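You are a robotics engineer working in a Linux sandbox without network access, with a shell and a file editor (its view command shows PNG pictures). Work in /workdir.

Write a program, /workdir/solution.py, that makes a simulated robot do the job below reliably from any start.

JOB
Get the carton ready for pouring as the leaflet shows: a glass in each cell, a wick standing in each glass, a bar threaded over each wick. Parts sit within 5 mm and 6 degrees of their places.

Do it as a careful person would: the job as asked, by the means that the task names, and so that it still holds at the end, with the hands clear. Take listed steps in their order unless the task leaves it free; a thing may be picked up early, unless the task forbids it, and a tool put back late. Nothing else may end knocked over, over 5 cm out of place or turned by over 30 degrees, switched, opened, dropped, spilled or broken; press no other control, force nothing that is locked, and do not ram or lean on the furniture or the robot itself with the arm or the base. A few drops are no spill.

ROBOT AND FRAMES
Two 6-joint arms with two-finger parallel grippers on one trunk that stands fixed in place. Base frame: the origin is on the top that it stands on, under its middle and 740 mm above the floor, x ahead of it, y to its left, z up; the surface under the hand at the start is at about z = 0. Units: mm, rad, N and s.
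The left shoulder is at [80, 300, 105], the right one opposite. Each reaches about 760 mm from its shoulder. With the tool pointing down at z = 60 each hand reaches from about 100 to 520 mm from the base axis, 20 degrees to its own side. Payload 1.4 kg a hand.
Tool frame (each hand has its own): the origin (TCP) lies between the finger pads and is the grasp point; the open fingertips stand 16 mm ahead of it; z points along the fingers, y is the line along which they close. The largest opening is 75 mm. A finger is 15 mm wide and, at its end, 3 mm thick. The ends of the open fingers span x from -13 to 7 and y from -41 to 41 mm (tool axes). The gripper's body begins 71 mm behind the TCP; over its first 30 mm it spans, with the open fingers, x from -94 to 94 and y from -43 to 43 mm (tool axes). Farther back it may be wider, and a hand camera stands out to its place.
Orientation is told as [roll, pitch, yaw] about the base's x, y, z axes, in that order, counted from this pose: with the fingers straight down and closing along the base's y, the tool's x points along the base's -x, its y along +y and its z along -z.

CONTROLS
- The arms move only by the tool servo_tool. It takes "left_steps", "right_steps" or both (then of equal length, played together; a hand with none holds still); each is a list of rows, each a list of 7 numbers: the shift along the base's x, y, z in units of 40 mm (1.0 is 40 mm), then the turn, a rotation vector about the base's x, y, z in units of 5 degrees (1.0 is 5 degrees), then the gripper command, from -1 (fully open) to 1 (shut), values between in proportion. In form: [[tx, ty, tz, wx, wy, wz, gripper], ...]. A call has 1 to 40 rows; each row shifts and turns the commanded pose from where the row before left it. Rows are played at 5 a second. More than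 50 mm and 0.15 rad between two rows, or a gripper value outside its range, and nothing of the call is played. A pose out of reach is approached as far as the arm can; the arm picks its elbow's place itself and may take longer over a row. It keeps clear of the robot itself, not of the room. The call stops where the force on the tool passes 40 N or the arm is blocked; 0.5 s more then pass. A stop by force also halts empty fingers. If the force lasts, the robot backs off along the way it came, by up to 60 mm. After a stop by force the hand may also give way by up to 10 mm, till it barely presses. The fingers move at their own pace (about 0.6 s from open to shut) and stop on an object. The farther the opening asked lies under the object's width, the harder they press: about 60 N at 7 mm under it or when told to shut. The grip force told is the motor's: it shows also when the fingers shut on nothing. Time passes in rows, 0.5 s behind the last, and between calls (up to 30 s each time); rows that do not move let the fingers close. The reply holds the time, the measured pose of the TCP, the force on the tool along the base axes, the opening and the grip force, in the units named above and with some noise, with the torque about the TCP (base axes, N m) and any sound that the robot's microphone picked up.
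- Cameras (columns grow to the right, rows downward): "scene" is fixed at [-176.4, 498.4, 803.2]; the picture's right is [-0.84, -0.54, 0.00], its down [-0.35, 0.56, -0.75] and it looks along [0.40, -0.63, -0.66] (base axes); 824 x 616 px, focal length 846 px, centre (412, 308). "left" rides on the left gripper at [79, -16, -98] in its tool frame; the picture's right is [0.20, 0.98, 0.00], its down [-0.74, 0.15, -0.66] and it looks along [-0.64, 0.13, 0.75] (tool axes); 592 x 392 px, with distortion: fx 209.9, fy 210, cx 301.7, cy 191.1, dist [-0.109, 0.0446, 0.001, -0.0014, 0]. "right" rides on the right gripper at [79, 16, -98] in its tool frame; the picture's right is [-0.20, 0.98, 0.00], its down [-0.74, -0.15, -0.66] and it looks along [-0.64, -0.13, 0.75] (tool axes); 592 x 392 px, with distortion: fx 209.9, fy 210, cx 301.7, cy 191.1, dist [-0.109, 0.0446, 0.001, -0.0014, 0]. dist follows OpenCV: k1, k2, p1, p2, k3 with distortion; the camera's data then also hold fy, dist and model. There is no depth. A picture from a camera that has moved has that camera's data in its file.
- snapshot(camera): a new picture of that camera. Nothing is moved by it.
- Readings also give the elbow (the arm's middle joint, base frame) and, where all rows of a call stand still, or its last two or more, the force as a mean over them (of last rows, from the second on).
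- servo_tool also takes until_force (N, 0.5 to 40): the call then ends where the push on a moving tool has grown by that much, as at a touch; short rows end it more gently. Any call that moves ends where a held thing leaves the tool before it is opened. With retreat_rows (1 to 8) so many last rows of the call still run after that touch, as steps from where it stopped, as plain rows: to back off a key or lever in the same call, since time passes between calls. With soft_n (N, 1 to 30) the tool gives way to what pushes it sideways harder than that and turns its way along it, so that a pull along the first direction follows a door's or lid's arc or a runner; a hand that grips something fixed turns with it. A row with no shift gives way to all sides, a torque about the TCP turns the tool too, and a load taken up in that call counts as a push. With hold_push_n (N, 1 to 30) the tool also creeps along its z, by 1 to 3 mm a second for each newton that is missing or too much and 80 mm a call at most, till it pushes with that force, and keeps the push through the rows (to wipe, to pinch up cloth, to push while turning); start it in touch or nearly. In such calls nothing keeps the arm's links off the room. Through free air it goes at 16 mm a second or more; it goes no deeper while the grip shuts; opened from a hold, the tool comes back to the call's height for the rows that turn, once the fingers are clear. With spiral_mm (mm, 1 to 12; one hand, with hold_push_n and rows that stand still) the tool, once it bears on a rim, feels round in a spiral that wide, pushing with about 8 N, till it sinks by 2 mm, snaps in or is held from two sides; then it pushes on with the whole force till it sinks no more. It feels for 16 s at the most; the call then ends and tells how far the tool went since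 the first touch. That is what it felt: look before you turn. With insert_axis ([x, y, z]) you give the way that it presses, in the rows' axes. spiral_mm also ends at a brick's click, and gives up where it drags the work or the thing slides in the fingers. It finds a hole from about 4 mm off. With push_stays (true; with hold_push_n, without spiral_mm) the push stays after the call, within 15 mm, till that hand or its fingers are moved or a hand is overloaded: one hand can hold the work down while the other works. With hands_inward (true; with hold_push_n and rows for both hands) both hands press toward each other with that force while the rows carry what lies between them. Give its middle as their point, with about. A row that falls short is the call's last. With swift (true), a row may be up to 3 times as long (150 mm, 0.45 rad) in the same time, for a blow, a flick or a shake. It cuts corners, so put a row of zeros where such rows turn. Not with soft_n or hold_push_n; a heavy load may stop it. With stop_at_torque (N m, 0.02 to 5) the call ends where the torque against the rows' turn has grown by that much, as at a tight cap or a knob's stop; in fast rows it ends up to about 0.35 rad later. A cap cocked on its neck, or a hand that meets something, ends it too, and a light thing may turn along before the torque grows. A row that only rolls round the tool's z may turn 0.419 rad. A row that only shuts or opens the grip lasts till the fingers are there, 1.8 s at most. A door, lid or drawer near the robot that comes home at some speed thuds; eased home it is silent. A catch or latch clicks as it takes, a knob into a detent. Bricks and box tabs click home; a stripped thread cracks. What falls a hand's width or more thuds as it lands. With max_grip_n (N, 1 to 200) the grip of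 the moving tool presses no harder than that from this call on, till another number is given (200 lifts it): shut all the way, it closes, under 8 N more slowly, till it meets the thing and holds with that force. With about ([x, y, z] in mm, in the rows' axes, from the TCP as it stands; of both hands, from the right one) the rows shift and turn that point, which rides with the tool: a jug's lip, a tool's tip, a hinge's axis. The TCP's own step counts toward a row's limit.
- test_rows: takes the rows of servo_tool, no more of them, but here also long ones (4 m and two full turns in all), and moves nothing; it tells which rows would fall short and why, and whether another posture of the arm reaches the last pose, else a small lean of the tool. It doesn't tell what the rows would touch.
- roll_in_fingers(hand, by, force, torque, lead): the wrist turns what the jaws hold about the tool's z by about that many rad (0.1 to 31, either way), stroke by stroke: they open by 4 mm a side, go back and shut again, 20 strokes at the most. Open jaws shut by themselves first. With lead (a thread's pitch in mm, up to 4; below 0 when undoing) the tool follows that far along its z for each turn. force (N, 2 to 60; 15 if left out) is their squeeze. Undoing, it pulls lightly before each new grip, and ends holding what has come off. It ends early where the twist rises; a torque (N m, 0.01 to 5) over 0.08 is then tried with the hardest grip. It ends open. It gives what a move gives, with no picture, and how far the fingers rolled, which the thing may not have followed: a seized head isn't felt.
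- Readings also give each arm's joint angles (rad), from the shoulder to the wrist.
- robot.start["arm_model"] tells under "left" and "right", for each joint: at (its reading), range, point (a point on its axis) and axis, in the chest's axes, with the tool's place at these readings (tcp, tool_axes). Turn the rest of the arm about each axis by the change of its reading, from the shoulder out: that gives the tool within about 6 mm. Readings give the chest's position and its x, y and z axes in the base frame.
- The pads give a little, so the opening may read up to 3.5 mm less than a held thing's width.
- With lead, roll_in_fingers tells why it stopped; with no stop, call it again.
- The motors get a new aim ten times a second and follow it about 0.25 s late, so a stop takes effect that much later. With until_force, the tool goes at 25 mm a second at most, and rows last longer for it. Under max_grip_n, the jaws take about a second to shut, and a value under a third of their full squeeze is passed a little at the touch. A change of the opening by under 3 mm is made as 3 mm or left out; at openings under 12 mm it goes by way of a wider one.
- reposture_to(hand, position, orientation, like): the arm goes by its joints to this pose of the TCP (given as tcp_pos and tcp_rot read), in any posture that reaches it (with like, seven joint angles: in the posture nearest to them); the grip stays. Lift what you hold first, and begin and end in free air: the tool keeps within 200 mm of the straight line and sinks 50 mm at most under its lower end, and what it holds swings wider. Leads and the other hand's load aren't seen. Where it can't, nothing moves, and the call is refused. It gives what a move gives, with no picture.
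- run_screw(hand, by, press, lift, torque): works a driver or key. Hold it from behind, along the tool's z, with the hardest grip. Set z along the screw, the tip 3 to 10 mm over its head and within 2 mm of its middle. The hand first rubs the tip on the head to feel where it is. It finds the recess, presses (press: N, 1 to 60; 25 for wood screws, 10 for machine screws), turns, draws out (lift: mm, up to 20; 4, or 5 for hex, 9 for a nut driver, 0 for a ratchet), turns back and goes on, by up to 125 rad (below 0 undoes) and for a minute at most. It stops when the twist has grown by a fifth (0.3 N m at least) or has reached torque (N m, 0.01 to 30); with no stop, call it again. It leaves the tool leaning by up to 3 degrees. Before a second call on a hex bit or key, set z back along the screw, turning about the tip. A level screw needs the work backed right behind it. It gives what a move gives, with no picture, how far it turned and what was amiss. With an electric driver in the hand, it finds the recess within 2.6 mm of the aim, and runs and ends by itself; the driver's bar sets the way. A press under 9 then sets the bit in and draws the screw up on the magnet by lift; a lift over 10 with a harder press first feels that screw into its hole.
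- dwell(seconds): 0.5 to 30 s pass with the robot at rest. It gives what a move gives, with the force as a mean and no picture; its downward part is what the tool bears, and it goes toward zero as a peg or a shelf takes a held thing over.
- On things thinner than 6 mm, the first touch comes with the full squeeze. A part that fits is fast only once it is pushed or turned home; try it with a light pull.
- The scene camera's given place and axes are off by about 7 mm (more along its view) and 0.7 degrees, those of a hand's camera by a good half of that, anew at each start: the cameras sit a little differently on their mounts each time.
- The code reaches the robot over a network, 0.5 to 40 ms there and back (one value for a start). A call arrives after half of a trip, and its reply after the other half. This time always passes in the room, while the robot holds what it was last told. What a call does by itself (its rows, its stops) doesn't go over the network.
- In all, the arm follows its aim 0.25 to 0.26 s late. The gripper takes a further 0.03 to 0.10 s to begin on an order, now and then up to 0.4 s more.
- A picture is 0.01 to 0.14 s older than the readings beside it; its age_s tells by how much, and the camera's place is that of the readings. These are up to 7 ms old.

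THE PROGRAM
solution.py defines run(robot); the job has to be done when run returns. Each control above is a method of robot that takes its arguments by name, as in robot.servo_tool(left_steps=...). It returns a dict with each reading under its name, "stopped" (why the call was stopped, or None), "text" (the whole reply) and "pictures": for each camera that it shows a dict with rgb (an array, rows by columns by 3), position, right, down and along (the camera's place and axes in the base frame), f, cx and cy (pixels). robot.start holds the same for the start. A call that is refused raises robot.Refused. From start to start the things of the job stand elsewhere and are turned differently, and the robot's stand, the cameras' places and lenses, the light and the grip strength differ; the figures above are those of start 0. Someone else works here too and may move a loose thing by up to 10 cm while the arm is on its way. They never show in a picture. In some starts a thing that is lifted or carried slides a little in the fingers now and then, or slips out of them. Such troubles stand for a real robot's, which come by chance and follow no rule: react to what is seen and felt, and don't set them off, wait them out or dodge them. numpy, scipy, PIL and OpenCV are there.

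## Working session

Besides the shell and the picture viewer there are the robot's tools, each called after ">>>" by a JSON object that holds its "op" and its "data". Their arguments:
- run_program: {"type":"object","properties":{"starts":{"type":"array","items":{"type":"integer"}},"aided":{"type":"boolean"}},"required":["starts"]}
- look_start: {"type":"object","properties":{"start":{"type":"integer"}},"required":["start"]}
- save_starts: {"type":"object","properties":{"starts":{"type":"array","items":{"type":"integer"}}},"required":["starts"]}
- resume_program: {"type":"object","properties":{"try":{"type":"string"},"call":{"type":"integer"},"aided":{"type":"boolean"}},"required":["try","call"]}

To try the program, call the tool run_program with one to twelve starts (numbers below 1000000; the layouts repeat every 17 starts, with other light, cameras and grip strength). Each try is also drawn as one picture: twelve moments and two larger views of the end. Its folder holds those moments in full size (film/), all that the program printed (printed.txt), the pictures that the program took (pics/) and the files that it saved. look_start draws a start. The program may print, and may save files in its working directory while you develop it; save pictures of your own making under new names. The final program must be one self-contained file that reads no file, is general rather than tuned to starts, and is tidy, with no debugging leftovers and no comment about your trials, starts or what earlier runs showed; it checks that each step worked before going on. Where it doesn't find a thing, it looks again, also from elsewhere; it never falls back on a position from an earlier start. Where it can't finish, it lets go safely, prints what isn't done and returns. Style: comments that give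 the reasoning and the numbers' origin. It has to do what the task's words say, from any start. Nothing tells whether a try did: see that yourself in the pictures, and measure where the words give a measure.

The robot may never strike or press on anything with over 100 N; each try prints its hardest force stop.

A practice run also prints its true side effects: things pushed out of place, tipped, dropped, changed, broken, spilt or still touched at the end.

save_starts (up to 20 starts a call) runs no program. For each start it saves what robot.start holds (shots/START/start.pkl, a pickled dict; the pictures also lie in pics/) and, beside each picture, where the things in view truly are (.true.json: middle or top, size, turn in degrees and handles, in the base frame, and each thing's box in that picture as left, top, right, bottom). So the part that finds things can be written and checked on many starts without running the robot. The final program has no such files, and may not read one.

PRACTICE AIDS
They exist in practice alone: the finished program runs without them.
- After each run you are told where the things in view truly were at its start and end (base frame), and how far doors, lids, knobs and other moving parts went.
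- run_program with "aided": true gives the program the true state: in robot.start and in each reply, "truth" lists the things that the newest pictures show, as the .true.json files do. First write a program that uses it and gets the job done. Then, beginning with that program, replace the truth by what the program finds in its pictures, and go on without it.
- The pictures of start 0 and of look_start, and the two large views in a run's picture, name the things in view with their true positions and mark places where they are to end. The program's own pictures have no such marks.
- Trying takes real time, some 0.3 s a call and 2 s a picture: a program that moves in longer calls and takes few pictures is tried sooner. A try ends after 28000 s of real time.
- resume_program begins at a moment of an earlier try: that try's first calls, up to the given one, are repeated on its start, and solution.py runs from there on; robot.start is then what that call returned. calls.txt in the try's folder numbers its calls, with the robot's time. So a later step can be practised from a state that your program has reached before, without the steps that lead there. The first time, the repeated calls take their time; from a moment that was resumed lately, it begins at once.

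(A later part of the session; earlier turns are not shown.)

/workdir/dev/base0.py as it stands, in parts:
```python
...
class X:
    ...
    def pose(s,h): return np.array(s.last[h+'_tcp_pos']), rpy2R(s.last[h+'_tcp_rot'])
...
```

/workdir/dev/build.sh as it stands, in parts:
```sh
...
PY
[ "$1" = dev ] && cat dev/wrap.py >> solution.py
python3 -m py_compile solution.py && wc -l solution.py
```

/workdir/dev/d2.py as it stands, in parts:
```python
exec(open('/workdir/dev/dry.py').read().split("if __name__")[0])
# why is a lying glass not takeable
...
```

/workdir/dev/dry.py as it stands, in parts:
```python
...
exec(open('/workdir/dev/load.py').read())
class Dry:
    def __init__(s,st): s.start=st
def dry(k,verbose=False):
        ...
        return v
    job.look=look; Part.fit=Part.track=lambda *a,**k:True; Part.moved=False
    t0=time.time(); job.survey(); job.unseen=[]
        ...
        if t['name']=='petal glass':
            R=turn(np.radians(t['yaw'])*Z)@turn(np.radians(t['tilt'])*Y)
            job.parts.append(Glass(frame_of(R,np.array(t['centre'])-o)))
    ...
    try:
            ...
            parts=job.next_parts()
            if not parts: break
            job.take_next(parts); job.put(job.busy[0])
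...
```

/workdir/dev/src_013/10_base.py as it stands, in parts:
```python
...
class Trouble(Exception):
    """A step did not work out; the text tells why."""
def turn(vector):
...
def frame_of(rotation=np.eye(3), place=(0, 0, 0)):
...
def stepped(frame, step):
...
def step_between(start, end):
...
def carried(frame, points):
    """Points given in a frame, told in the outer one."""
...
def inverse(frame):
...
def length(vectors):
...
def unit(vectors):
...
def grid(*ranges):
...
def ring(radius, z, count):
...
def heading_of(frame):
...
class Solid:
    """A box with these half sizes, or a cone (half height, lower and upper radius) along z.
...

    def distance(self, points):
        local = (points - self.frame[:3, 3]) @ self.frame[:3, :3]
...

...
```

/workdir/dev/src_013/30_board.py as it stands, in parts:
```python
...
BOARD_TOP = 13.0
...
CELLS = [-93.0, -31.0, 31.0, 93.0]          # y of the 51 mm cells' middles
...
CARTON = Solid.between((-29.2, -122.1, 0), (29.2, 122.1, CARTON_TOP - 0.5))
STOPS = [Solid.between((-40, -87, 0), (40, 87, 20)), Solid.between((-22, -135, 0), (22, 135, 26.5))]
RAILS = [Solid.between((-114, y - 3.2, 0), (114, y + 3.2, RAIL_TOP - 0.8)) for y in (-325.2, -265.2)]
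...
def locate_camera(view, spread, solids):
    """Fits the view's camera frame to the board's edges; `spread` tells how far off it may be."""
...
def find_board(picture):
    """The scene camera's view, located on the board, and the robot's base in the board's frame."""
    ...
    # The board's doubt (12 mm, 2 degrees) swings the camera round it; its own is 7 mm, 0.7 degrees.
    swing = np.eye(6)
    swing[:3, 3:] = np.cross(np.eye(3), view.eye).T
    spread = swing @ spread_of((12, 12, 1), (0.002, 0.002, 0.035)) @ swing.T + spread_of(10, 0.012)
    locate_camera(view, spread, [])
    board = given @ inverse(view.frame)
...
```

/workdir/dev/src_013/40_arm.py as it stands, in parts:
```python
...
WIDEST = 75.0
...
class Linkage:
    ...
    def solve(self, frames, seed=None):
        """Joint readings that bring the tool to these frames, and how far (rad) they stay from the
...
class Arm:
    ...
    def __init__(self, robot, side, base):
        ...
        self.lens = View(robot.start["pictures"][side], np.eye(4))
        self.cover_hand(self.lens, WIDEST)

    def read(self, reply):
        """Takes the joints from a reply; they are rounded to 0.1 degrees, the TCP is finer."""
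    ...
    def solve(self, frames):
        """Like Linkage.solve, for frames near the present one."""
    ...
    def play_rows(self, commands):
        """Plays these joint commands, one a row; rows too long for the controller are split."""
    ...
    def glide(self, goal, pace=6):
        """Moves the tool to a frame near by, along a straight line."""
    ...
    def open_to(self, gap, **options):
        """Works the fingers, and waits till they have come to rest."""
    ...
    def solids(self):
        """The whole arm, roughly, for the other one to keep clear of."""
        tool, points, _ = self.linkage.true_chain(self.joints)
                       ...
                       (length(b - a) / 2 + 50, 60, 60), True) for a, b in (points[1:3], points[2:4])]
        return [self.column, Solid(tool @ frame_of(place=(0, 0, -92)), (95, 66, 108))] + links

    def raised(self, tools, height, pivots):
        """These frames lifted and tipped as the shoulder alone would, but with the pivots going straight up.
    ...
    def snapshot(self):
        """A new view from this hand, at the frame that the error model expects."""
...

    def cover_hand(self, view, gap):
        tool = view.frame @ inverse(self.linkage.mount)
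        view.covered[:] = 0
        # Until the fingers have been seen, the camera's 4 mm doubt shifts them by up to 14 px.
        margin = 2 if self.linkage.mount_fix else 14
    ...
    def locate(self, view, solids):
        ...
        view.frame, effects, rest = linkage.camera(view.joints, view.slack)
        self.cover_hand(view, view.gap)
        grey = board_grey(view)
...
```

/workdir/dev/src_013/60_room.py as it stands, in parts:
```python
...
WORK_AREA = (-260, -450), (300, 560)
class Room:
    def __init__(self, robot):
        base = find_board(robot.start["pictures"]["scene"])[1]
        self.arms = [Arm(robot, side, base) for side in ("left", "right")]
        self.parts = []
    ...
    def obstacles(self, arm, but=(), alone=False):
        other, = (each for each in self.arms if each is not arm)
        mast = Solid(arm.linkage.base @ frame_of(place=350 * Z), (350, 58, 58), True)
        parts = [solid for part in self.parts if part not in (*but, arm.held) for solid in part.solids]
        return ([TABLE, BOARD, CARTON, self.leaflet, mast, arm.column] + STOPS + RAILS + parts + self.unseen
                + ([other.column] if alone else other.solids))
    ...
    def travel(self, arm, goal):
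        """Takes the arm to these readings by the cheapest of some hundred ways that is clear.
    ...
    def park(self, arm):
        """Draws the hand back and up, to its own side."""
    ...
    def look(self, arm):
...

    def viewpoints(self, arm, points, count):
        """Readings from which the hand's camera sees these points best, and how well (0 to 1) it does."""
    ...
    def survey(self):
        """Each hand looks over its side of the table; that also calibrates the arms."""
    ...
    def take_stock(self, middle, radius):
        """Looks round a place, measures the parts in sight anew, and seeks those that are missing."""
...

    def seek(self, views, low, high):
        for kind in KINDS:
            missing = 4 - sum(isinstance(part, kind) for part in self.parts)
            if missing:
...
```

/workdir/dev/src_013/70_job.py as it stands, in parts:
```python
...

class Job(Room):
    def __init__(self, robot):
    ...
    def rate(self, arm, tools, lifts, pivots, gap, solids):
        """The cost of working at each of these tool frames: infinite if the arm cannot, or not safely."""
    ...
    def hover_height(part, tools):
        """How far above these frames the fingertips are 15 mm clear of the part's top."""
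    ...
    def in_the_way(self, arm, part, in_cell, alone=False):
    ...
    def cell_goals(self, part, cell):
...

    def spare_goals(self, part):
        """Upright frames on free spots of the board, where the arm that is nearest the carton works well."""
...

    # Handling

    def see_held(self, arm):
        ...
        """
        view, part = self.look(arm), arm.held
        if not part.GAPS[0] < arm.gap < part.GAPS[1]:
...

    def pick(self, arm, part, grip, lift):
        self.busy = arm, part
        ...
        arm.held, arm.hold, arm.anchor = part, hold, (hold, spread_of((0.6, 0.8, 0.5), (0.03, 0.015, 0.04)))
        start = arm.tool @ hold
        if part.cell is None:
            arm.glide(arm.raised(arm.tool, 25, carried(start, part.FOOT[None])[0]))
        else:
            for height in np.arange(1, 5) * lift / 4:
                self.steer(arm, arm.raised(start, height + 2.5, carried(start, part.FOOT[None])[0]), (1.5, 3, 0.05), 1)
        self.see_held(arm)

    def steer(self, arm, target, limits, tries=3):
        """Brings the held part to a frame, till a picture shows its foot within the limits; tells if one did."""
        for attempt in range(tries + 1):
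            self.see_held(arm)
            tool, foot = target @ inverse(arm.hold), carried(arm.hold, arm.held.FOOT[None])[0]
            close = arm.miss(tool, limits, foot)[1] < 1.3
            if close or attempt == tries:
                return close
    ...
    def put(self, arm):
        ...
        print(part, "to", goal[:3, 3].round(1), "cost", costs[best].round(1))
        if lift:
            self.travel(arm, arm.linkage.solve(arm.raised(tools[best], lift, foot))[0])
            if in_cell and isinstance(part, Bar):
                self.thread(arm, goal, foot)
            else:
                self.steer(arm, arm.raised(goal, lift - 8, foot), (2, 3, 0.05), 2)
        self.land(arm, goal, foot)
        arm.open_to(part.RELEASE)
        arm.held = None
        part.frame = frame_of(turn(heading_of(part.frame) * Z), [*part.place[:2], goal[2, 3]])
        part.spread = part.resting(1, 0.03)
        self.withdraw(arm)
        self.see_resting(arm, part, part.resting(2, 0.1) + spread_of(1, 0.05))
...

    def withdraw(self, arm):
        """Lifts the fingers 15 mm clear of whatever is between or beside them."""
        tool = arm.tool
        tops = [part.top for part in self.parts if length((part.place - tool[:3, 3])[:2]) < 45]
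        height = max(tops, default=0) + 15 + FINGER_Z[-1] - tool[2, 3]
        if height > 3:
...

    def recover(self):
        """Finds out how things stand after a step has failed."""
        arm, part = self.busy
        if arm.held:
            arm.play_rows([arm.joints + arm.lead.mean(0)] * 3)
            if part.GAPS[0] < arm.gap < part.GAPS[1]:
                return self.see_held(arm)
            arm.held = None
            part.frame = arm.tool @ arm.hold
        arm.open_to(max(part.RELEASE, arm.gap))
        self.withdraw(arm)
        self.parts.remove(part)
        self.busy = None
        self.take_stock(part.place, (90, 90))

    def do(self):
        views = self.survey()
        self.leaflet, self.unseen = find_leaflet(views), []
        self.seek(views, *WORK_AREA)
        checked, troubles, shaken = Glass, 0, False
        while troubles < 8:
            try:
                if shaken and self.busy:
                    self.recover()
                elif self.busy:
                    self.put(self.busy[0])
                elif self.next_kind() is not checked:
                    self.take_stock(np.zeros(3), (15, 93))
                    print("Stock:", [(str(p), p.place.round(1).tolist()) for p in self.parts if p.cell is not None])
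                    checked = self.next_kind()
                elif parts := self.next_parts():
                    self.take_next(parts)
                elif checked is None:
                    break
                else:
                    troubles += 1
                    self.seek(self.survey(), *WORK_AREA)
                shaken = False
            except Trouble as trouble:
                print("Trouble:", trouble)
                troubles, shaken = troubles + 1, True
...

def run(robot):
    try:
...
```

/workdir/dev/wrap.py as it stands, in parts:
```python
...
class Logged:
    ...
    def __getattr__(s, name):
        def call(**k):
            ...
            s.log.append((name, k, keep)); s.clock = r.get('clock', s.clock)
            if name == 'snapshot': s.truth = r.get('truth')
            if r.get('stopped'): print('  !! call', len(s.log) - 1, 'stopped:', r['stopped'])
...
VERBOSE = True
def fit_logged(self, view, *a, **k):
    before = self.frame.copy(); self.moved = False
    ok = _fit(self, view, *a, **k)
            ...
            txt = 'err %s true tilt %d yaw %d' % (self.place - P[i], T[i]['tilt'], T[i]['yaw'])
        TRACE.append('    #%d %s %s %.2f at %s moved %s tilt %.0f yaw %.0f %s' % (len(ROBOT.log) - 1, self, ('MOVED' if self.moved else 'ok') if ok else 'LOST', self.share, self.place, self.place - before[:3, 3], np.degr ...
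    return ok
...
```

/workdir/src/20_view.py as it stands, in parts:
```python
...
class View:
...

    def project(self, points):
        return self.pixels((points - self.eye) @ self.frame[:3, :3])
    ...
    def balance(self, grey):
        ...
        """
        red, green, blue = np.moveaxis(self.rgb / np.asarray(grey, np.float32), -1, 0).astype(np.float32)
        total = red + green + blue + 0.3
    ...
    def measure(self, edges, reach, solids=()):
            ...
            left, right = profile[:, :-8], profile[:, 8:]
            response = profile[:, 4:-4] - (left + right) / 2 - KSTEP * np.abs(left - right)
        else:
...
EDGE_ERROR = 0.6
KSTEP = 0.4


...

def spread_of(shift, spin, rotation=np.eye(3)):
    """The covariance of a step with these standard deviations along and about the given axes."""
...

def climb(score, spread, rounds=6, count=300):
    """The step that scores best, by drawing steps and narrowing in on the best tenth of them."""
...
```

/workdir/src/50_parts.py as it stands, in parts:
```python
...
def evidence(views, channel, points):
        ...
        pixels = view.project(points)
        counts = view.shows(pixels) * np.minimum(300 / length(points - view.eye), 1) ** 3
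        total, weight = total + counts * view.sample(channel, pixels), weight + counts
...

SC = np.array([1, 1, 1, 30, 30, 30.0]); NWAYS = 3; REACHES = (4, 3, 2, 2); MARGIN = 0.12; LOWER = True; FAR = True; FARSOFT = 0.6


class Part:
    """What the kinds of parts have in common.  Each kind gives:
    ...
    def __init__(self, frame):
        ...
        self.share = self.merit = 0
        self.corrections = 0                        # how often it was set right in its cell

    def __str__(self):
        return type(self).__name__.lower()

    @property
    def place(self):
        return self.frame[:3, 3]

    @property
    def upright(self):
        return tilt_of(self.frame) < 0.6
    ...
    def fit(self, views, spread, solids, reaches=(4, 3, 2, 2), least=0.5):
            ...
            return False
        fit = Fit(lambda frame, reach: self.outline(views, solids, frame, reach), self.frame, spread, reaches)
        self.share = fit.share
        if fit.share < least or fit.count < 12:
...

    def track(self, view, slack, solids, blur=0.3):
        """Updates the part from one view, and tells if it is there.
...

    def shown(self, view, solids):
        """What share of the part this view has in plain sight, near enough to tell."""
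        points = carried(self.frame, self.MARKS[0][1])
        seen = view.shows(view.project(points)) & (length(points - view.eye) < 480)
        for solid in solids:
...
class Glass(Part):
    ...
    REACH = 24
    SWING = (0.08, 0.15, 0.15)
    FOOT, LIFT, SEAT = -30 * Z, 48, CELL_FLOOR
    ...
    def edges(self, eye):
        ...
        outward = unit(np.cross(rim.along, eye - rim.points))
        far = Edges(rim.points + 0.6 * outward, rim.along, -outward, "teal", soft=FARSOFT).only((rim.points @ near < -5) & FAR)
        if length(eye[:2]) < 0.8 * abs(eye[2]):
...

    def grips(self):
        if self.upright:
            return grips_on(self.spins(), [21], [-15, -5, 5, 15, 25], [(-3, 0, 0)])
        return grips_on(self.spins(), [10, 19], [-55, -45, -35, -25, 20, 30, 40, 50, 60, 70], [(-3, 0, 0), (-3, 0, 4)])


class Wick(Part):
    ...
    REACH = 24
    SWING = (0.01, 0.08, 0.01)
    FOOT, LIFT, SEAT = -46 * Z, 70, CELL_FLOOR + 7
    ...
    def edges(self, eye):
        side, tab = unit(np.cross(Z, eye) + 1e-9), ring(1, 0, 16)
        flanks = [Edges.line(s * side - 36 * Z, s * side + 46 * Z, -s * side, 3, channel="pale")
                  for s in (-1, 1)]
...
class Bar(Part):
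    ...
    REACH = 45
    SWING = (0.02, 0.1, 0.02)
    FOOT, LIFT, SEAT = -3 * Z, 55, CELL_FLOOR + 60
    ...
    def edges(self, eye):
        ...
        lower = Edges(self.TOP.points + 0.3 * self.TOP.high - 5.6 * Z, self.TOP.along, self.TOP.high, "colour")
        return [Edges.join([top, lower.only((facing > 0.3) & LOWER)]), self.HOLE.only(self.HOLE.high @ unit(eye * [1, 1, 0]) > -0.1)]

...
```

```bash
cd /workdir; export OMP_NUM_THREADS=1; cat > /tmp/q.py <<'E'
exec(open('/workdir/dev/tb.py').read())
for run in '013_start5,013_start9,013_start10,013_start11,013_start16'.split(','):
    R=records(run); last=None
    for r in R:
        m=(inverse(r['tool'])@r['frame'])[:3,3]
        if last is None or length(m-last)>.3: print(run,r['n'],m,r['located']); last=m
E
python3 /tmp/q.py; python3 dev/r2.py 013_start16 45 47 103 105 106 | cut -c1-400 | grep -v "^ *\[" | head -60
```

```text
013_start5 36 [ 71.9  15.4 -93. ] True
013_start5 74 [ 72.1  15.2 -92.9] True
013_start5 129 [  78.4  -17.5 -103.5] True
013_start5 176 [ 72.1  15.2 -92.8] True
013_start5 278 [ 72.3  15.2 -93.1] True
013_start9 36 [ 80.1  18.8 -95.1] True
013_start9 65 [ 73.8 -15.5 -91.7] True
013_start9 176 [ 80.1  18.8 -95. ] True
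013_start9 252 [ 80.3  18.6 -95.1] True
013_start9 396 [ 80.5  18.5 -95.3] True
013_start10 36 [ 84.5  13.8 -97. ] True
013_start10 60 [ 84.3  14.1 -97. ] True
013_start10 124 [  78.9  -16.1 -102.4] True
013_start10 165 [ 84.6  13.9 -97.2] True
013_start10 198 [ 84.7  13.9 -97.5] True
013_start10 292 [ 84.8  13.8 -97.8] True
013_start11 36 [ 77.1  22.8 -99. ] True
013_start11 105 [ 77.1  23.  -98.7] True
013_start16 36 [  77.4   16.4 -101.3] True
013_start16 89 [  77.7   16.3 -101.3] True
013_start16 95 [ 73.3 -20.2 -90.3] True
45 right 9 sum [-1.82 -2.21 25.48] [ 3.26 -2.27 -0.29] grip 1.0 {}
47 right 20 sum [  77.26 -252.2    27.25] [  4.04  -4.58 -49.98] grip 1.0 {}
103 left 9 sum [-3.83  0.77 23.5 ] [-0.76 -4.58 -0.12] grip 1.0 {}
105 left 40 sum [  -8.6  -253.7    27.01] [-13.04  13.25 156.32] grip 1.0 {}
106 left 4 sum [ 4.92 -3.96  1.77] [0.03 0.16 5.68] grip 1.0 {}
```

View /workdir/start0/pics/000_scene.png

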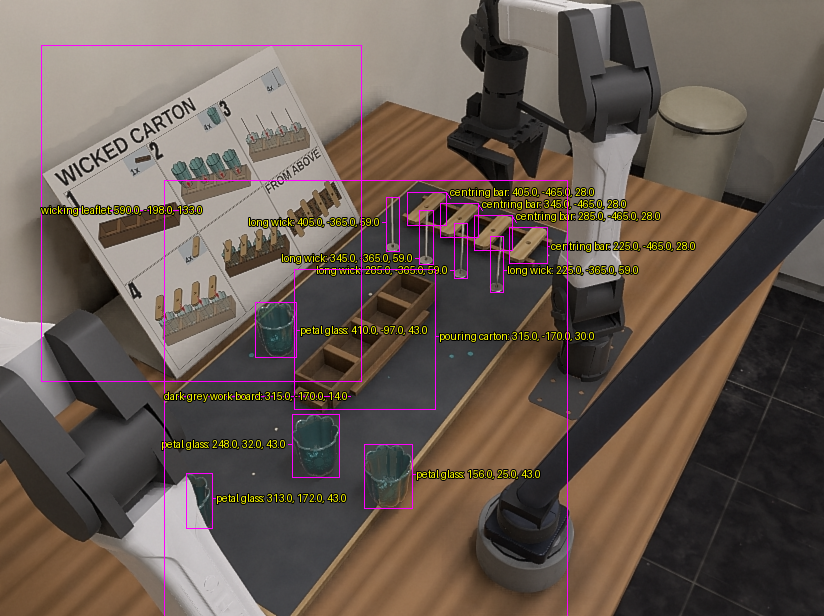

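```bash
cd /workdir; export OMP_NUM_THREADS=1; sed -n 4,70p runs/013_start16/trace.txt | grep -v settle | cut -c1-170
```

```text
glass [-81.  159.8  43.1] right 3.4 fault inf
    #36 glass ok 0.96 at [-81.1 159.9  43.1] moved [-0.1  0.1  0. ] tilt 0 yaw 5 err [-0.1 -0.1  0.1] true tilt 0 yaw -130
    #40 glass ok 0.98 at [-81.1 159.9  43.1] moved [-0. -0.  0.] tilt 0 yaw 5 err [-0.1 -0.1  0.1] true tilt 0 yaw -130
    #42 glass ok 0.96 at [-81.1 159.9  43.1] moved [0. 0. 0.] tilt 0 yaw 5 err [-0.1 -0.1  0.1] true tilt 0 yaw -130
    #46 glass ok 0.97 at [-83.4 157.   60.5] moved [ 0.3 -0.1  0.1] tilt 2 yaw 5 err [-0.4 -0.   0.5] true tilt 3 yaw -130
glass to [  0. -93.  46.] cost 3.2
    #48 glass MOVED 0.69 at [ -2.7 -95.   94. ] moved [ 4.5 -0.7  2.1] tilt 14 yaw -45 err [ 4.3  1.  -1. ] true tilt 10 yaw -180
    #51 glass ok 1.00 at [ -6.7 -94.4  85. ] moved [-3.3 -0.2  0.9] tilt 5 yaw -45 err [1.3 0.6 0. ] true tilt 3 yaw 180
    #53 glass ok 0.80 at [ -1.7 -94.3  84. ] moved [-0.9 -0.3 -0.4] tilt 9 yaw -45 err [ 3.3  0.7 -1. ] true tilt 6 yaw -180
    #54 glass ok 0.80 at [ -1.9 -94.3  84.1] moved [-1.1 -0.3 -0.3] tilt 9 yaw -45 err [ 3.1  0.7 -0.9] true tilt 6 yaw -180
    #56 glass ok 1.00 at [ -1.3 -92.1  48.9] moved [-2.4 -0.3  0.8] tilt 0 yaw -46 err [ 1.7 -0.1 -1.1] true tilt 2 yaw 179
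    #60 glass ok 1.00 at [  0.4 -92.9  48.9] moved [-2.7 -0.2  1. ] tilt 0 yaw -45 err [ 1.4  0.1 -1.1] true tilt 2 yaw 180
    #62 glass ok 1.00 at [ -0.6 -93.   46.2] moved [-3.2 -0.1  1.4] tilt 1 yaw -46 err [ 1.4  0.  -0.8] true tilt 2 yaw 180
    #65 glass ok 0.98 at [ -2.4 -93.7  46. ] moved [-1.8 -0.7 -0. ] tilt 0 yaw -45 err [ 0.6  0.3 -0. ] true tilt 0 yaw 180
glass [105.9 -47.9  43.1] right 3.5 fault inf
    #68 glass ok 1.00 at [105.9 -48.1  43.1] moved [-0.1 -0.1 -0. ] tilt 0 yaw 30 err [-0.1 -0.1  0.1] true tilt 0 yaw -106
    #70 glass ok 1.00 at [105.9 -48.1  43.1] moved [-0.  0.  0.] tilt 0 yaw 30 err [-0.1 -0.1  0.1] true tilt 0 yaw -106
    #74 glass ok 0.96 at [105.9 -48.1  43.1] moved [-0.  0.  0.] tilt 0 yaw 29 err [-0.1 -0.1  0.1] true tilt 0 yaw -106
    #78 glass ok 0.90 at [103.1 -47.6  62.7] moved [-0.4 -0.3  0. ] tilt 2 yaw 30 err [ 0.1 -0.6 -0.3] true tilt 2 yaw -106
glass to [  0. -31.  46.] cost 2.8
    #80 glass ok 1.00 at [ -4.5 -34.7  93.9] moved [-0.2 -0.  -0. ] tilt 9 yaw -0 err [-0.5 -0.7 -0.1] true tilt 9 yaw -135
    #83 glass ok 1.00 at [ -3.  -31.9  86. ] moved [-0.2 -0.1 -0. ] tilt 8 yaw -0 err [-0.  -0.9 -0. ] true tilt 8 yaw -135
    #84 glass ok 1.00 at [ -3.  -31.9  86. ] moved [-0.2 -0.1  0. ] tilt 8 yaw -0 err [ 0.  -0.9 -0. ] true tilt 8 yaw -135
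    #87 glass ok 0.94 at [  1.  -31.   48.5] moved [-0.3  0.   0. ] tilt 1 yaw -0 err [-0.   0.  -0.5] true tilt 1 yaw -135
    #89 glass ok 0.97 at [  0.7 -31.3  45.8] moved [-0.3  0.   0. ] tilt 1 yaw -0 err [-0.3 -0.3 -0.2] true tilt 0 yaw -135
    #92 glass ok 1.00 at [  0.7 -31.5  46. ] moved [-0.  -0.2 -0. ] tilt 0 yaw 0 err [-0.3 -0.5 -0. ] true tilt 0 yaw -135
glass [  8.1 349.1  43.2] left 4.4 fault inf
    #95 glass ok 0.96 at [  7.8 349.1  43.2] moved [-0.3  0.1  0. ] tilt 0 yaw 17 err [-0.2  0.1  0.2] true tilt 0 yaw 62
    #97 glass ok 1.00 at [  7.7 349.2  43.2] moved [-0.1  0.1 -0. ] tilt 0 yaw 17 err [-0.3  0.2  0.2] true tilt 0 yaw 62
    #100 glass ok 0.98 at [  7.6 349.2  43.2] moved [-0.1  0.   0. ] tilt 0 yaw 17 err [-0.4  0.2  0.2] true tilt 0 yaw 62
    #104 glass ok 0.94 at [  5.  349.9  65. ] moved [-0.2  0.1  0.1] tilt 4 yaw 17 err [-1.  -0.1  0. ] true tilt 4 yaw 63
glass to [ 0. 93. 46.] cost 4.8
    #107 glass MOVED 0.97 at [-2.5 92.5 87.4] moved [-0.8 -4.6 -5. ] tilt 11 yaw -180 err [-0.5 -0.5  0.4] true tilt 11 yaw -135
    #109 glass ok 0.94 at [-1.3 96.3 86.9] moved [-0.1 -0.4  0.4] tilt 5 yaw -180 err [-0.3 -0.7  0.9] true tilt 5 yaw -135
    #110 glass ok 0.94 at [-1.3 96.2 87. ] moved [-0.1 -0.5  0.5] tilt 5 yaw -180 err [-0.3 -0.8  1. ] true tilt 5 yaw -135
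    #114 glass ok 0.91 at [ 0.7 93.1 49.4] moved [-0.1 -0.5  0.4] tilt 1 yaw -180 err [-0.3 -0.9  0.4] true tilt 1 yaw -135
    #116 glass ok 0.91 at [ 0.4 93.5 46.6] moved [-0.1 -0.5  0.4] tilt 0 yaw -180 err [-0.6 -0.5  0.6] true tilt 1 yaw -135
    #119 glass ok 1.00 at [ 1.  94.2 46. ] moved [0.5 0.6 0. ] tilt 0 yaw -179 err [-0.   0.2  0. ] true tilt 0 yaw -135
Trouble: no arm can take the glass
Trouble: no arm can take the glass
Trouble: no arm can take the glass
Trouble: no arm can take the glass
Trouble: no arm can take the glass
Trouble: no arm can take the glass
Trouble: no arm can take the glass
Trouble: no arm can take the glass
calls 121 pictures 48 clock 212.8 cpu 71
```

```bash
cd /workdir; export OMP_NUM_THREADS=1; python3 - <<'E'
def edit(p,*pairs):
    s=open(p).read()
    for a,b in pairs:
        if isinstance(a,tuple):
            i=s.index(a[0]); j=s.index(a[1],i); s=s[:i]+b+s[j:]
        else:
            assert s.count(a)==1,(p,a,s.count(a)); s=s.replace(a,b)
    open(p,'w').write(s)
open('dev/ed.py','w').write('''def edit(p,*pairs):
    s=open(p).read()
    for a,b in pairs:
        if isinstance(a,tuple):
            i=s.index(a[0]); j=s.index(a[1],i) if a[1] else len(s); s=s[:i]+b+s[j:]
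        else:
            assert s.count(a)==1,(p,a,s.count(a)); s=s.replace(a,b)
    open(p,'w').write(s)
''')
edit('src/10_base.py',
('''    def distance(self, points):''','''    @property
    def corners(self):
        halves = [self.size[1:].max()] * 2 + [self.size[0]] if self.cone else self.size
        return carried(self.frame, grid(*np.outer(halves, [-1, 1])))

    def distance(self, points):'''))
edit('src/20_view.py',
("- KSTEP * np.abs(left - right)","- 0.4 * np.abs(left - right)"),("\nKSTEP = 0.4",""),
('''    def project(self, points):''','''    def detail(self, points):
        """Pixels per mm at these points."""
        return self.focal[0] / length(points - self.eye)

    def project(self, points):'''),
('''        red, green, blue = np.moveaxis''','''        self.grey = grey
        red, green, blue = np.moveaxis'''),
(("def spread_of(","def climb("),'''def spread_of(shift, spin, rotation=np.eye(3), lever=np.zeros(3)):
    """The covariance of a step with these standard deviations along and about the given axes.

    The lever leads from the point about which it turns to the frame that makes the step.
    """
    effect = np.kron(np.eye(2), rotation)
    effect[:3, 3:] = np.cross(rotation.T, lever).T
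    deviations = np.concatenate([np.broadcast_to(shift, 3), np.broadcast_to(spin, 3)])
    return effect @ np.diag(deviations ** 2.0) @ effect.T


'''))
edit('src/30_board.py',
(("    swing = np.eye(6)","    locate_camera(view, spread, [])"),'''    spread = spread_of((12, 12, 1), (0.002, 0.002, 0.035), lever=view.eye) + spread_of(10, 0.012)
'''))
edit('src/40_arm.py',
('''        self.cover_hand(self.lens, WIDEST)''','''        self.cover_hand(self.lens, inverse(self.linkage.mount), WIDEST)'''),
('''    def cover_hand(self, view, gap):
        tool = view.frame @ inverse(self.linkage.mount)
        view.covered[:] = 0
''','''    def cover_hand(self, view, tool, gap):
        view.covered[:] = 0
'''),
("        self.cover_hand(view, view.gap)","        self.cover_hand(view, view.frame @ inverse(linkage.mount), view.gap)"),
('''        """The whole arm, roughly, for the other one to keep clear of."""''','''        """The whole arm, roughly; the fingers come last."""'''),
('''        return [self.column, Solid(tool @ frame_of(place=(0, 0, -92)), (95, 66, 108))] + links''',
'''        return [self.column, *links, Solid(tool @ frame_of(place=(0, 0, -130)), (95, 66, 70)),
                Solid(tool @ frame_of(place=(-30, 0, -22)), (50, 60, 38))]'''))
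edit('src/50_parts.py',
("np.minimum(300 / length(points - view.eye), 1) ** 3","np.minimum(view.detail(points) / 0.7, 1) ** 3"),
(("SC = np.array(","class Part:"),""),
(("    def track(self","    def shown(self"),'''    def refit(self, views, solids, spread, reaches=(2, 2, 2), step=np.zeros(6)):
        return Fit(lambda frame, reach: self.outline(views, solids, frame, reach), self.frame, spread, reaches,
                   stepped(self.frame, step))

    def track(self, views, slack, solids, blur=0.3):
        """Updates the part from these views, and tells if it is there.

        Either it has stayed as it was, or it has moved by a step with the covariance `slack`.  An
        outline easily snaps to the wrong edges, so a move is sought from many starts, and is
        believed only if it explains clearly more.
        """
        fit, prior, self.moved = self.refit(views, solids, self.spread), self.spread, False
        self.merits = fit.merit, 0
        if fit.merit < GOOD_MERIT:
            steps = np.random.default_rng(0).multivariate_normal(np.zeros(6), slack, NSTART, method="eigh")
            best = max((self.refit(views, solids, prior + slack, REACHES, step) for step in [np.zeros(6), *steps, *-steps]),
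                       key=lambda fit: fit.merit)
            self.merits = fit.merit, best.merit
            if best.merit > fit.merit + MARGIN:
                fit, prior, self.moved = best, prior + slack, True
        self.share = fit.share
        if fit.share < 0.8 * self.SHARE or fit.count < 10:
            return False
        # Even a perfect fit is off by `blur` mm.  Along a single line of sight only the part's size
        # tells, which is good to 0.7 % of the distance.
        sight = np.concatenate([0.007 * (self.place - views[0].eye), [0, 0, 0]]) / len(views)
        gain = prior @ np.linalg.inv(prior + fit.scatter + spread_of(blur, 0.006) + np.outer(sight, sight))
        self.frame = stepped(self.frame, gain @ step_between(self.frame, fit.unbiased))
        self.spread = prior - gain @ prior
        return True

'''),
("class Part:","GOOD_MERIT = 0.75; NSTART = 5; REACHES = (6, 4, 2, 2); MARGIN = 0.1\n\n\nclass Part:"),
('''        fit = Fit(lambda frame, reach: self.outline(views, solids, frame, reach), self.frame, spread, reaches)
''','''        fit = self.refit(views, solids, spread, reaches)
'''),
("(length(points - view.eye) < 480)","(view.detail(points) > 0.44)"),
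('soft=FARSOFT).only((rim.points @ near < -5) & FAR)','soft=0.6).only(rim.points @ near < -5)'),
("lower.only((facing > 0.3) & LOWER)","lower.only(facing > 0.3)"),
('''        self.corrections = 0                        # how often it was set right in its cell
''','''        self.corrections = 0                        # how often it was set right in its cell
        self.doubtful = False                       # held, but not seen in the fingers
'''),
('''    def grips(self):
        if self.upright:
            return grips_on(self.spins(), [21], [-15, -5, 5, 15, 25], [(-3, 0, 0)])
        return grips_on(self.spins(), [10, 19], [-55, -45, -35, -25, 20, 30, 40, 50, 60, 70], [(-3, 0, 0), (-3, 0, 4)])
''','''    def grips(self, slants):
        if self.upright:
            return grips_on(self.spins(), [21], [-15, -5, 5, 15, 25], [(-3, 0, 0)])
        return grips_on(self.spins(), [12, 19], slants, [(-3, 0, 0), (-3, 0, 4)])
'''),
('''    def grips(self):
        if self.upright:
            return grips_on(self.spins(), [35], [-5, 5, 15, 25], [(-1, 0, 7)])
        return grips_on(self.spins(), [-20, -5, 10], [-55, -45, -35, 45, 55, 65], [(2, 0, 12), (0, 0, 13.5)])
''','''    def grips(self, slants):
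        if self.upright:
            return grips_on(self.spins(), [35], [-5, 5, 15, 25], [(-2, 0, 6)])
        return grips_on(self.spins(), [-20, -5, 10], slants, [(2, 0, 12), (0, 0, 13.5)])
'''),
('''    def grips(self):
        return grips_on([0, np.pi], [0], [-5, 5, 15, 25], [(0, 0, 9), (0, 0, 13.5)])''','''    def grips(self, slants):
        return grips_on([0, np.pi], [0], [-5, 5, 15, 25], [(-1, 0, 7.5), (0, 0, 13.5)])'''),
('''side, tab = unit(np.cross(Z, eye) + 1e-9), ring(1, 0, 16)''','''side, tab = unit(np.cross(Z, eye) + 1e-9), ring(1, 0, 28)'''),
('''-s * side, 3, channel="pale")''','''-s * side, 5, channel="pale")'''),
("SWING = (0.08, 0.15, 0.15)","SWING = (0.04, 0.09, 0.06)"),("SWING = (0.01, 0.08, 0.01)","SWING = (0.01, 0.09, 0.01)"),("SWING = (0.02, 0.1, 0.02)","SWING = (0.02, 0.09, 0.02)"))
edit('src/60_room.py',
('''        base = find_board(robot.start["pictures"]["scene"])[1]
''','''        self.robot = robot
        self.scene, base = find_board(robot.start["pictures"]["scene"])
'''),
('''        mast = Solid(arm.linkage.base @ frame_of(place=350 * Z), (350, 58, 58), True)
''','''        trunk = [Solid(arm.linkage.base @ frame_of(place=half * Z), (half, radius, radius), True)
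                 for half, radius in ((50, 54), (350, 32))]
'''),
("self.leaflet, mast, arm.column] + STOPS","self.leaflet, arm.column] + trunk + STOPS"),
('''    def viewpoints(self''','''    def overview(self, arm):
        """A new view from the scene camera, with the arms masked but for this one's load."""
        view = View(self.robot.snapshot(camera="scene")["pictures"]["scene"], self.scene.frame)
        arm.cover_hand(view, arm.tool, arm.gap)
        for each in self.arms:
            for solid in each.solids[:-1 if each is arm else None]:
                view.cover(solid.corners, 0)
        view.balance(self.scene.grey)
        locate_camera(view, spread_of(2, 0.002), self.blinds())
        return view

    def viewpoints(self'''))
edit('src/70_job.py',
(("    def spare_goals(self","    # Handling"),'''    def spare_goals(self, part, rest):
        """Frames on free spots of the board in this way of resting, and their prices.

        Those are cheapest from which the arm that is nearest the carton works well.
        """
        (pose, *_), height = rest
        shoulder = min((arm.shoulder for arm in self.arms), key=length)
        spots = grid(np.arange(-105, 106, 35), np.arange(-330, 331, 30), [BOARD_TOP + height])
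        free = np.min([solid.distance(spots) for solid in self.blinds(part) + RAILS + [self.leaflet]], 0)
        prices = 6 * np.exp(-free / 30) + np.abs(length(spots - shoulder) - 330) / 60 + length(spots - part.place) / 100
        prices[free < 20 + length(part.HULL @ pose[:2].T).max()] = np.inf
        best = np.argsort(prices)[:min(30, np.isfinite(prices).sum())]
        # A part on its side keeps the side up by which it is taken.
        turns = headings(24) @ pose @ turn((np.pi - part.spins()[0]) * Z)
        return frame_of(turns, spots[best, None]).reshape(-1, 4, 4), np.repeat(prices[best], len(turns))

    def destinations(self, part):
        """Where the part may go, best first: frames, their prices, and the lift to come down from."""
        if part.fault < 2.5 and part.corrections and not self.unwanted(part) and not part.doubtful:
            goals = self.cell_goals(part, part.cell)
            yield goals[[np.argmin(length(step_between(part.frame, goals)[:, 3:]))]], np.zeros(1), 0
        below = KINDS[:KINDS.index(type(part))]
        free = [cell for cell in CELLS
                if [type(other) for other in self.stack(cell) if other is not part] == list(below)]
        if free and self.next_kind(part) is type(part) and not part.doubtful:
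            goals = np.concatenate([self.cell_goals(part, cell) for cell in free])
            yield goals, np.zeros(len(goals)), part.LIFT
        yield *self.spare_goals(part, part.RESTS[0]), 25
        if not part.upright and len(part.RESTS) > 1:
            # No grip that stands it up can be had here, so it is laid where one can.
            goals, prices = self.spare_goals(part, part.RESTS[1])
            grips, costs = part.grips(EASY_SLANTS)
            tools = (goals[:, None] @ grips[costs < 4]).reshape(-1, 4, 4)
            costs = [self.rate(arm, tools, 45, tools[:, :3, 3], part.OPENING, self.obstacles(arm, [part], True))
                     for arm in self.arms]
            yield goals, prices + np.min(costs, 0).reshape(len(goals), -1).min(1), 25

    def plan(self, part, goals, prices, lift):
        """The cheapest way to bring the part to one of the goals: cost, arm and grip."""
        goals, prices, best = goals[np.isfinite(prices)], prices[np.isfinite(prices)], (np.inf, None, None)
        if not len(goals):
            return best
        placed = type(part)(goals[0])
        grips, grip_costs = part.grips(RIGHTING_SLANTS if placed.upright else ALL_SLANTS)
        tools = part.frame @ grips
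        for arm in self.arms:
            solids = self.in_the_way(arm, part, part.cell is not None, alone=True)
            costs = grip_costs + self.rate(arm, tools, self.hover_height(part, tools), tools[:, :3, 3], part.opening, solids)
            order = np.argsort(costs)[:np.isfinite(costs).sum()]
            solids = self.in_the_way(arm, part, placed.cell is not None, alone=True)
            # Some thousand pairs of grip and goal are rated at a time, till the rest cannot do better.
            for some in np.array_split(order, len(order) * len(goals) // 3000 + 1):
                if len(some) and costs[some[0]] + prices.min() + 2 < best[0]:
                    ends = (goals[:, None] @ grips[some]).reshape(-1, 4, 4)
                    pivots = np.repeat(carried(goals, part.FOOT[None])[:, 0], len(some), 0)
                    totals = (self.rate(arm, ends, lift, pivots, part.RELEASE, solids).reshape(len(goals), -1)
                              + costs[some] + prices[:, None]).min(0)
                    best = min(best, (totals.min(), arm, grips[some[np.argmin(totals)]]), key=lambda plan: plan[0])
        return best

'''),
("class Job(Room):",'''# Angles (degrees) between the fingers and the axis of a part that lies on its side.  Beyond the
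# righting ones the hand would meet the board, either in taking the part or in standing it up.
RIGHTING_SLANTS = [-50, -42, -35, 40, 50, 60]
EASY_SLANTS = [-42, 50]
ALL_SLANTS = [sign * slant for sign in (-1, 1) for slant in range(60, 131, 10)]


class Job(Room):'''),
(("        view, part = self.look(arm), arm.held","    def pick(self"),'''        views, part = [self.look(arm)], arm.held
        tool, blinds = views[0].tool, self.blinds(part)
        if not part.GAPS[0] < arm.gap < part.GAPS[1]:
            raise Trouble(f"the {part} has left the fingers")
        both = np.kron(np.eye(2), tool[:3, :3])
        part.frame, part.spread = tool @ arm.anchor[0], both @ arm.anchor[1] @ both.T
        # The hand's camera looks along the plane in which things slide, so it cannot tell how far.
        if part.refit(views, blinds, part.spread).merit < GOOD_MERIT or ALWAYS:
            views.append(self.overview(arm))
        slide = spread_of((4, 0.7, 4), part.SWING, tool[:3, :3], part.place - tool[:3, 3])
        seen = part.track(views, slide, blinds, 0.15) or part.track(views, 5 * slide, blinds, 0.15)
        arm.hold = inverse(tool) @ part.frame
        if seen and part.moved:
            arm.anchor = arm.hold, both.T @ part.spread @ both
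        part.spread = spread_of(0.6, 0.01) + part.spread
        if not seen and not part.doubtful:
            part.doubtful = True
            raise Trouble(f"the {part} is not seen in the fingers")

    def see_resting(self, arm, part, slack):
        if not part.track([self.look(arm)], slack, self.blinds(part)):
            raise Trouble(f"the {part} is not where it should be")

'''),
("class Job(Room):","ALWAYS = True\n\n\nclass Job(Room):"),
('''        start = arm.tool @ hold
        if part.cell is None:
            arm.glide(arm.raised(arm.tool, 25, carried(start, part.FOOT[None])[0]))
        else:
            for height in np.arange(1, 5) * lift / 4:
                self.steer(arm, arm.raised(start, height + 2.5, carried(start, part.FOOT[None])[0]), (1.5, 3, 0.05), 1)
        self.see_held(arm)
''','''        if part.cell is None:
            arm.glide(arm.raised(arm.tool, 25, carried(arm.tool @ hold, part.FOOT[None])[0]))
        elif lift:
            self.lift_out(arm)
        self.see_held(arm)

    def lift_out(self, arm):
        """Lifts the held part straight out of its cell, or off its wick, in short watched steps."""
        part = arm.held
        start, foot = part.frame, carried(part.frame, part.FOOT[None])[0]
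        rest = part.SEAT + part.LIFT - foot[2]
        for height in np.linspace(0, rest, max(int(rest / 15) + 2, 0))[1:]:
            self.steer(arm, arm.raised(start, height, foot), (1.5, 3, 0.05), 1)
'''),
('''        if lift:
            self.travel(arm, arm.linkage.solve(arm.raised(tools[best], lift, foot))[0])
''','''        if lift:
            if length(part.place[:2] - np.clip(part.place[:2], -CARTON.size[:2], CARTON.size[:2])) == 0:
                self.lift_out(arm)
            self.travel(arm, arm.linkage.solve(arm.raised(tools[best], lift, foot))[0])
            self.see_held(arm)
            tool = (goal @ inverse(arm.hold))[None]
            if part.moved and np.isinf(self.rate(arm, tool, lift, foot[None], part.RELEASE, self.in_the_way(arm, part, in_cell))):
                raise Trouble(f"the {part} has slid too far to go there")
'''),
('''        part.frame = frame_of(turn(heading_of(part.frame) * Z), [*part.place[:2], goal[2, 3]])
        part.spread = part.resting(1, 0.03)
''','''        part.frame = stepped(goal, step_between(goal, part.frame) * [1, 1, 0, 0, 0, 1])
        part.spread, part.doubtful = part.resting(1, 0.03), False
'''),
('''    def withdraw(self, arm):
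        """Lifts the fingers 15 mm clear of whatever is between or beside them."""
''','''    def withdraw(self, arm, least=0):
        """Lifts the fingers 15 mm clear of whatever is between or beside them, and of the given height."""
'''),
("max(tops, default=0) + 15","max([least] + tops) + 15"),
(("    def recover(self)","def run(robot)"),'''    def recover(self):
        """Finds out how things stand after a step has failed."""
        arm, part = self.busy
        if arm.held:
            arm.play_rows([arm.joints + arm.lead.mean(0)] * 3)
            if part.GAPS[0] < arm.gap < part.GAPS[1]:
                return self.see_held(arm)
            arm.held = None
            part.frame = arm.tool @ arm.hold
        self.busy = None
        self.parts.remove(part)
        # Till the part is found again, it may stand anywhere near.
        self.unseen = [Solid(frame_of(place=part.place * [1, 1, 0]), (110, 130, 130), True)]
        arm.open_to(max(part.RELEASE, arm.gap))
        self.withdraw(arm, 115)
        self.take_stock(part.place, (90, 90))

    def do(self):
        self.begin()
        checked, troubles, shaken = Glass, 0, False
        while troubles < 20:
            try:
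                if shaken and self.busy:
                    self.recover()
                elif self.busy:
                    self.put(self.busy[0])
                elif self.next_kind() is not checked:
                    self.take_stock(np.zeros(3), (15, 93))
                    print("Stock:", [(str(p), p.place.round(1).tolist()) for p in self.parts if p.cell is not None])
                    checked = self.next_kind()
                elif parts := self.next_parts():
                    self.take_next(parts)
                elif checked is None:
                    break
                else:
                    troubles += 5
                    self.seek(self.survey(), *WORK_AREA)
                shaken = False
            except Trouble as trouble:
                print("Trouble:", trouble)
                troubles, shaken = troubles + (1 if self.busy else 5), True
        for arm in self.arms:
            self.park(arm)

    def begin(self):
        views = self.survey()
        self.leaflet = find_leaflet(views)
        self.seek(views, *WORK_AREA)


'''))
edit('src/60_room.py',
('''    def seek(self, views, low, high):
''','''    def seek(self, views, low, high):
        self.unseen = []
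'''))
edit('dev/wrap.py',
("def fit_logged(self, view, *a, **k):","def fit_logged(self, view, *a, **k):\n    self.merits = 0, 0"),
("'    #%d %s %s %.2f at","'    #%d %s %s %.2f (%.2f %.2f) at"),("self.share, self.place,","self.share, *self.merits, self.place,"),
("            if name == 'snapshot': s.truth = r.get('truth')","            if name == 'snapshot': s.truth = (r.get('truth') or []) + (s.truth or [] if k['camera'] == 'scene' else [])"))
edit('dev/dry.py',("    job.look=look;","    job.overview=look; Part.refit=lambda *a:type('F',(),dict(merit=1)); job.look=look;"),
("R=turn(np.radians(t['yaw'])*Z)@turn(np.radians(t['tilt'])*Y)","R=turn(np.radians(t['yaw'])*Z)@turn(np.radians(t['tilt'])*Y)@turn(.3*Z)"),
("            if not parts: break","            if not parts or (ONLYGLASS and not isinstance(parts[0],Glass)): break"),
("class Dry:","ONLYGLASS=os.environ.get('G')\nclass Dry:"))
E
(G=1 python3 dev/dry.py q 11 16 3 > /tmp/a 2>&1 & G=1 python3 dev/dry.py q 13 14 2>&1; wait; cat /tmp/a)
```

```text
== start 13 [ 365. -120.    0.] 4 glasses
glass [-116.   41.   43.] right 3.1 fault inf
glass to [  0. -93.  46.] cost 3.1
glass [-213.  125.   21.] left 5.7 fault inf
glass to [-105.    90.    34.5] cost 2.2
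glass [-105.    90.1   34.5] right 5.3 fault inf
glass to [ 0. 93. 46.] cost 3.4
glass [101. 137.  43.] right 5.5 fault inf
glass to [ 0. 31. 46.] cost 4.7
glass [ 84. 300.  43.] left 7.7 fault inf
glass to [  0. -31.  46.] cost 7.0
29s
== start 14 [ 315. -220.    0.] 4 glasses
glass [-117.  106.   43.] right 3.1 fault inf
glass to [ 0. 93. 46.] cost 3.0
glass [-114.  255.   43.] right 3.2 fault inf
glass to [ 0. 31. 46.] cost 3.0
glass [ 84. 193.  43.] right 3.5 fault inf
glass to [  0. -31.  46.] cost 2.5
glass [ 24. 448.  21.] left 7.1 fault inf
glass to [-105.  210.   43.] cost 3.1
glass [-104.9  210.1   43. ] right 3.2 fault inf
glass to [  0. -93.  46.] cost 3.0
25s
== start 11 [ 315. -220.    0.] 4 glasses
glass [-126.  126.   43.] right 3.1 fault inf
glass to [ 0. 93. 46.] cost 3.0
glass [  80. -108.   43.] right 3.2 fault inf
glass to [ 0. 31. 46.] cost 3.0
glass [-155.  265.   43.] right 3.2 fault inf
glass to [  0. -31.  46.] cost 3.0
glass [220. 260.  21.] left 10.2 fault inf
glass to [-105.   210.    34.5] cost 4.2
glass [-104.9  210.1   34.5] right 3.6 fault inf
glass to [-70. 210.  43.] cost 1.3
glass [-69.9 209.9  43. ] right 3.2 fault inf
glass to [  0. -93.  46.] cost 3.0
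42s
== start 16 [ 365. -120.    0.] 4 glasses
glass [-232.  138.   21.] right 5.9 fault inf
glass to [  0. -93.  46.] cost 3.8
glass [-81. 160.  43.] right 3.4 fault inf
glass to [  0. -31.  46.] cost 3.1
glass [106. -48.  43.] right 3.6 fault inf
glass to [ 0. 31. 46.] cost 3.1
glass [  8. 349.  43.] left 4.0 fault inf
glass to [ 0. 93. 46.] cost 4.0
14s
== start 3 [ 365. -220.    0.] 4 glasses
glass [-99. 131.  43.] right 3.2 fault inf
glass to [ 0. 31. 46.] cost 3.0
glass [ -1. 210.  43.] right 3.4 fault inf
glass to [  0. -31.  46.] cost 2.6
glass [-107.  431.   21.] left 6.0 fault inf
glass to [-105.  210.   43.] cost 3.5
glass [-104.7  210.1   43. ] right 3.2 fault inf
glass to [  0. -93.  46.] cost 3.0
glass [131. 342.  43.] left 6.0 fault inf
glass to [ 0. 93. 46.] cost 5.0
19s
```

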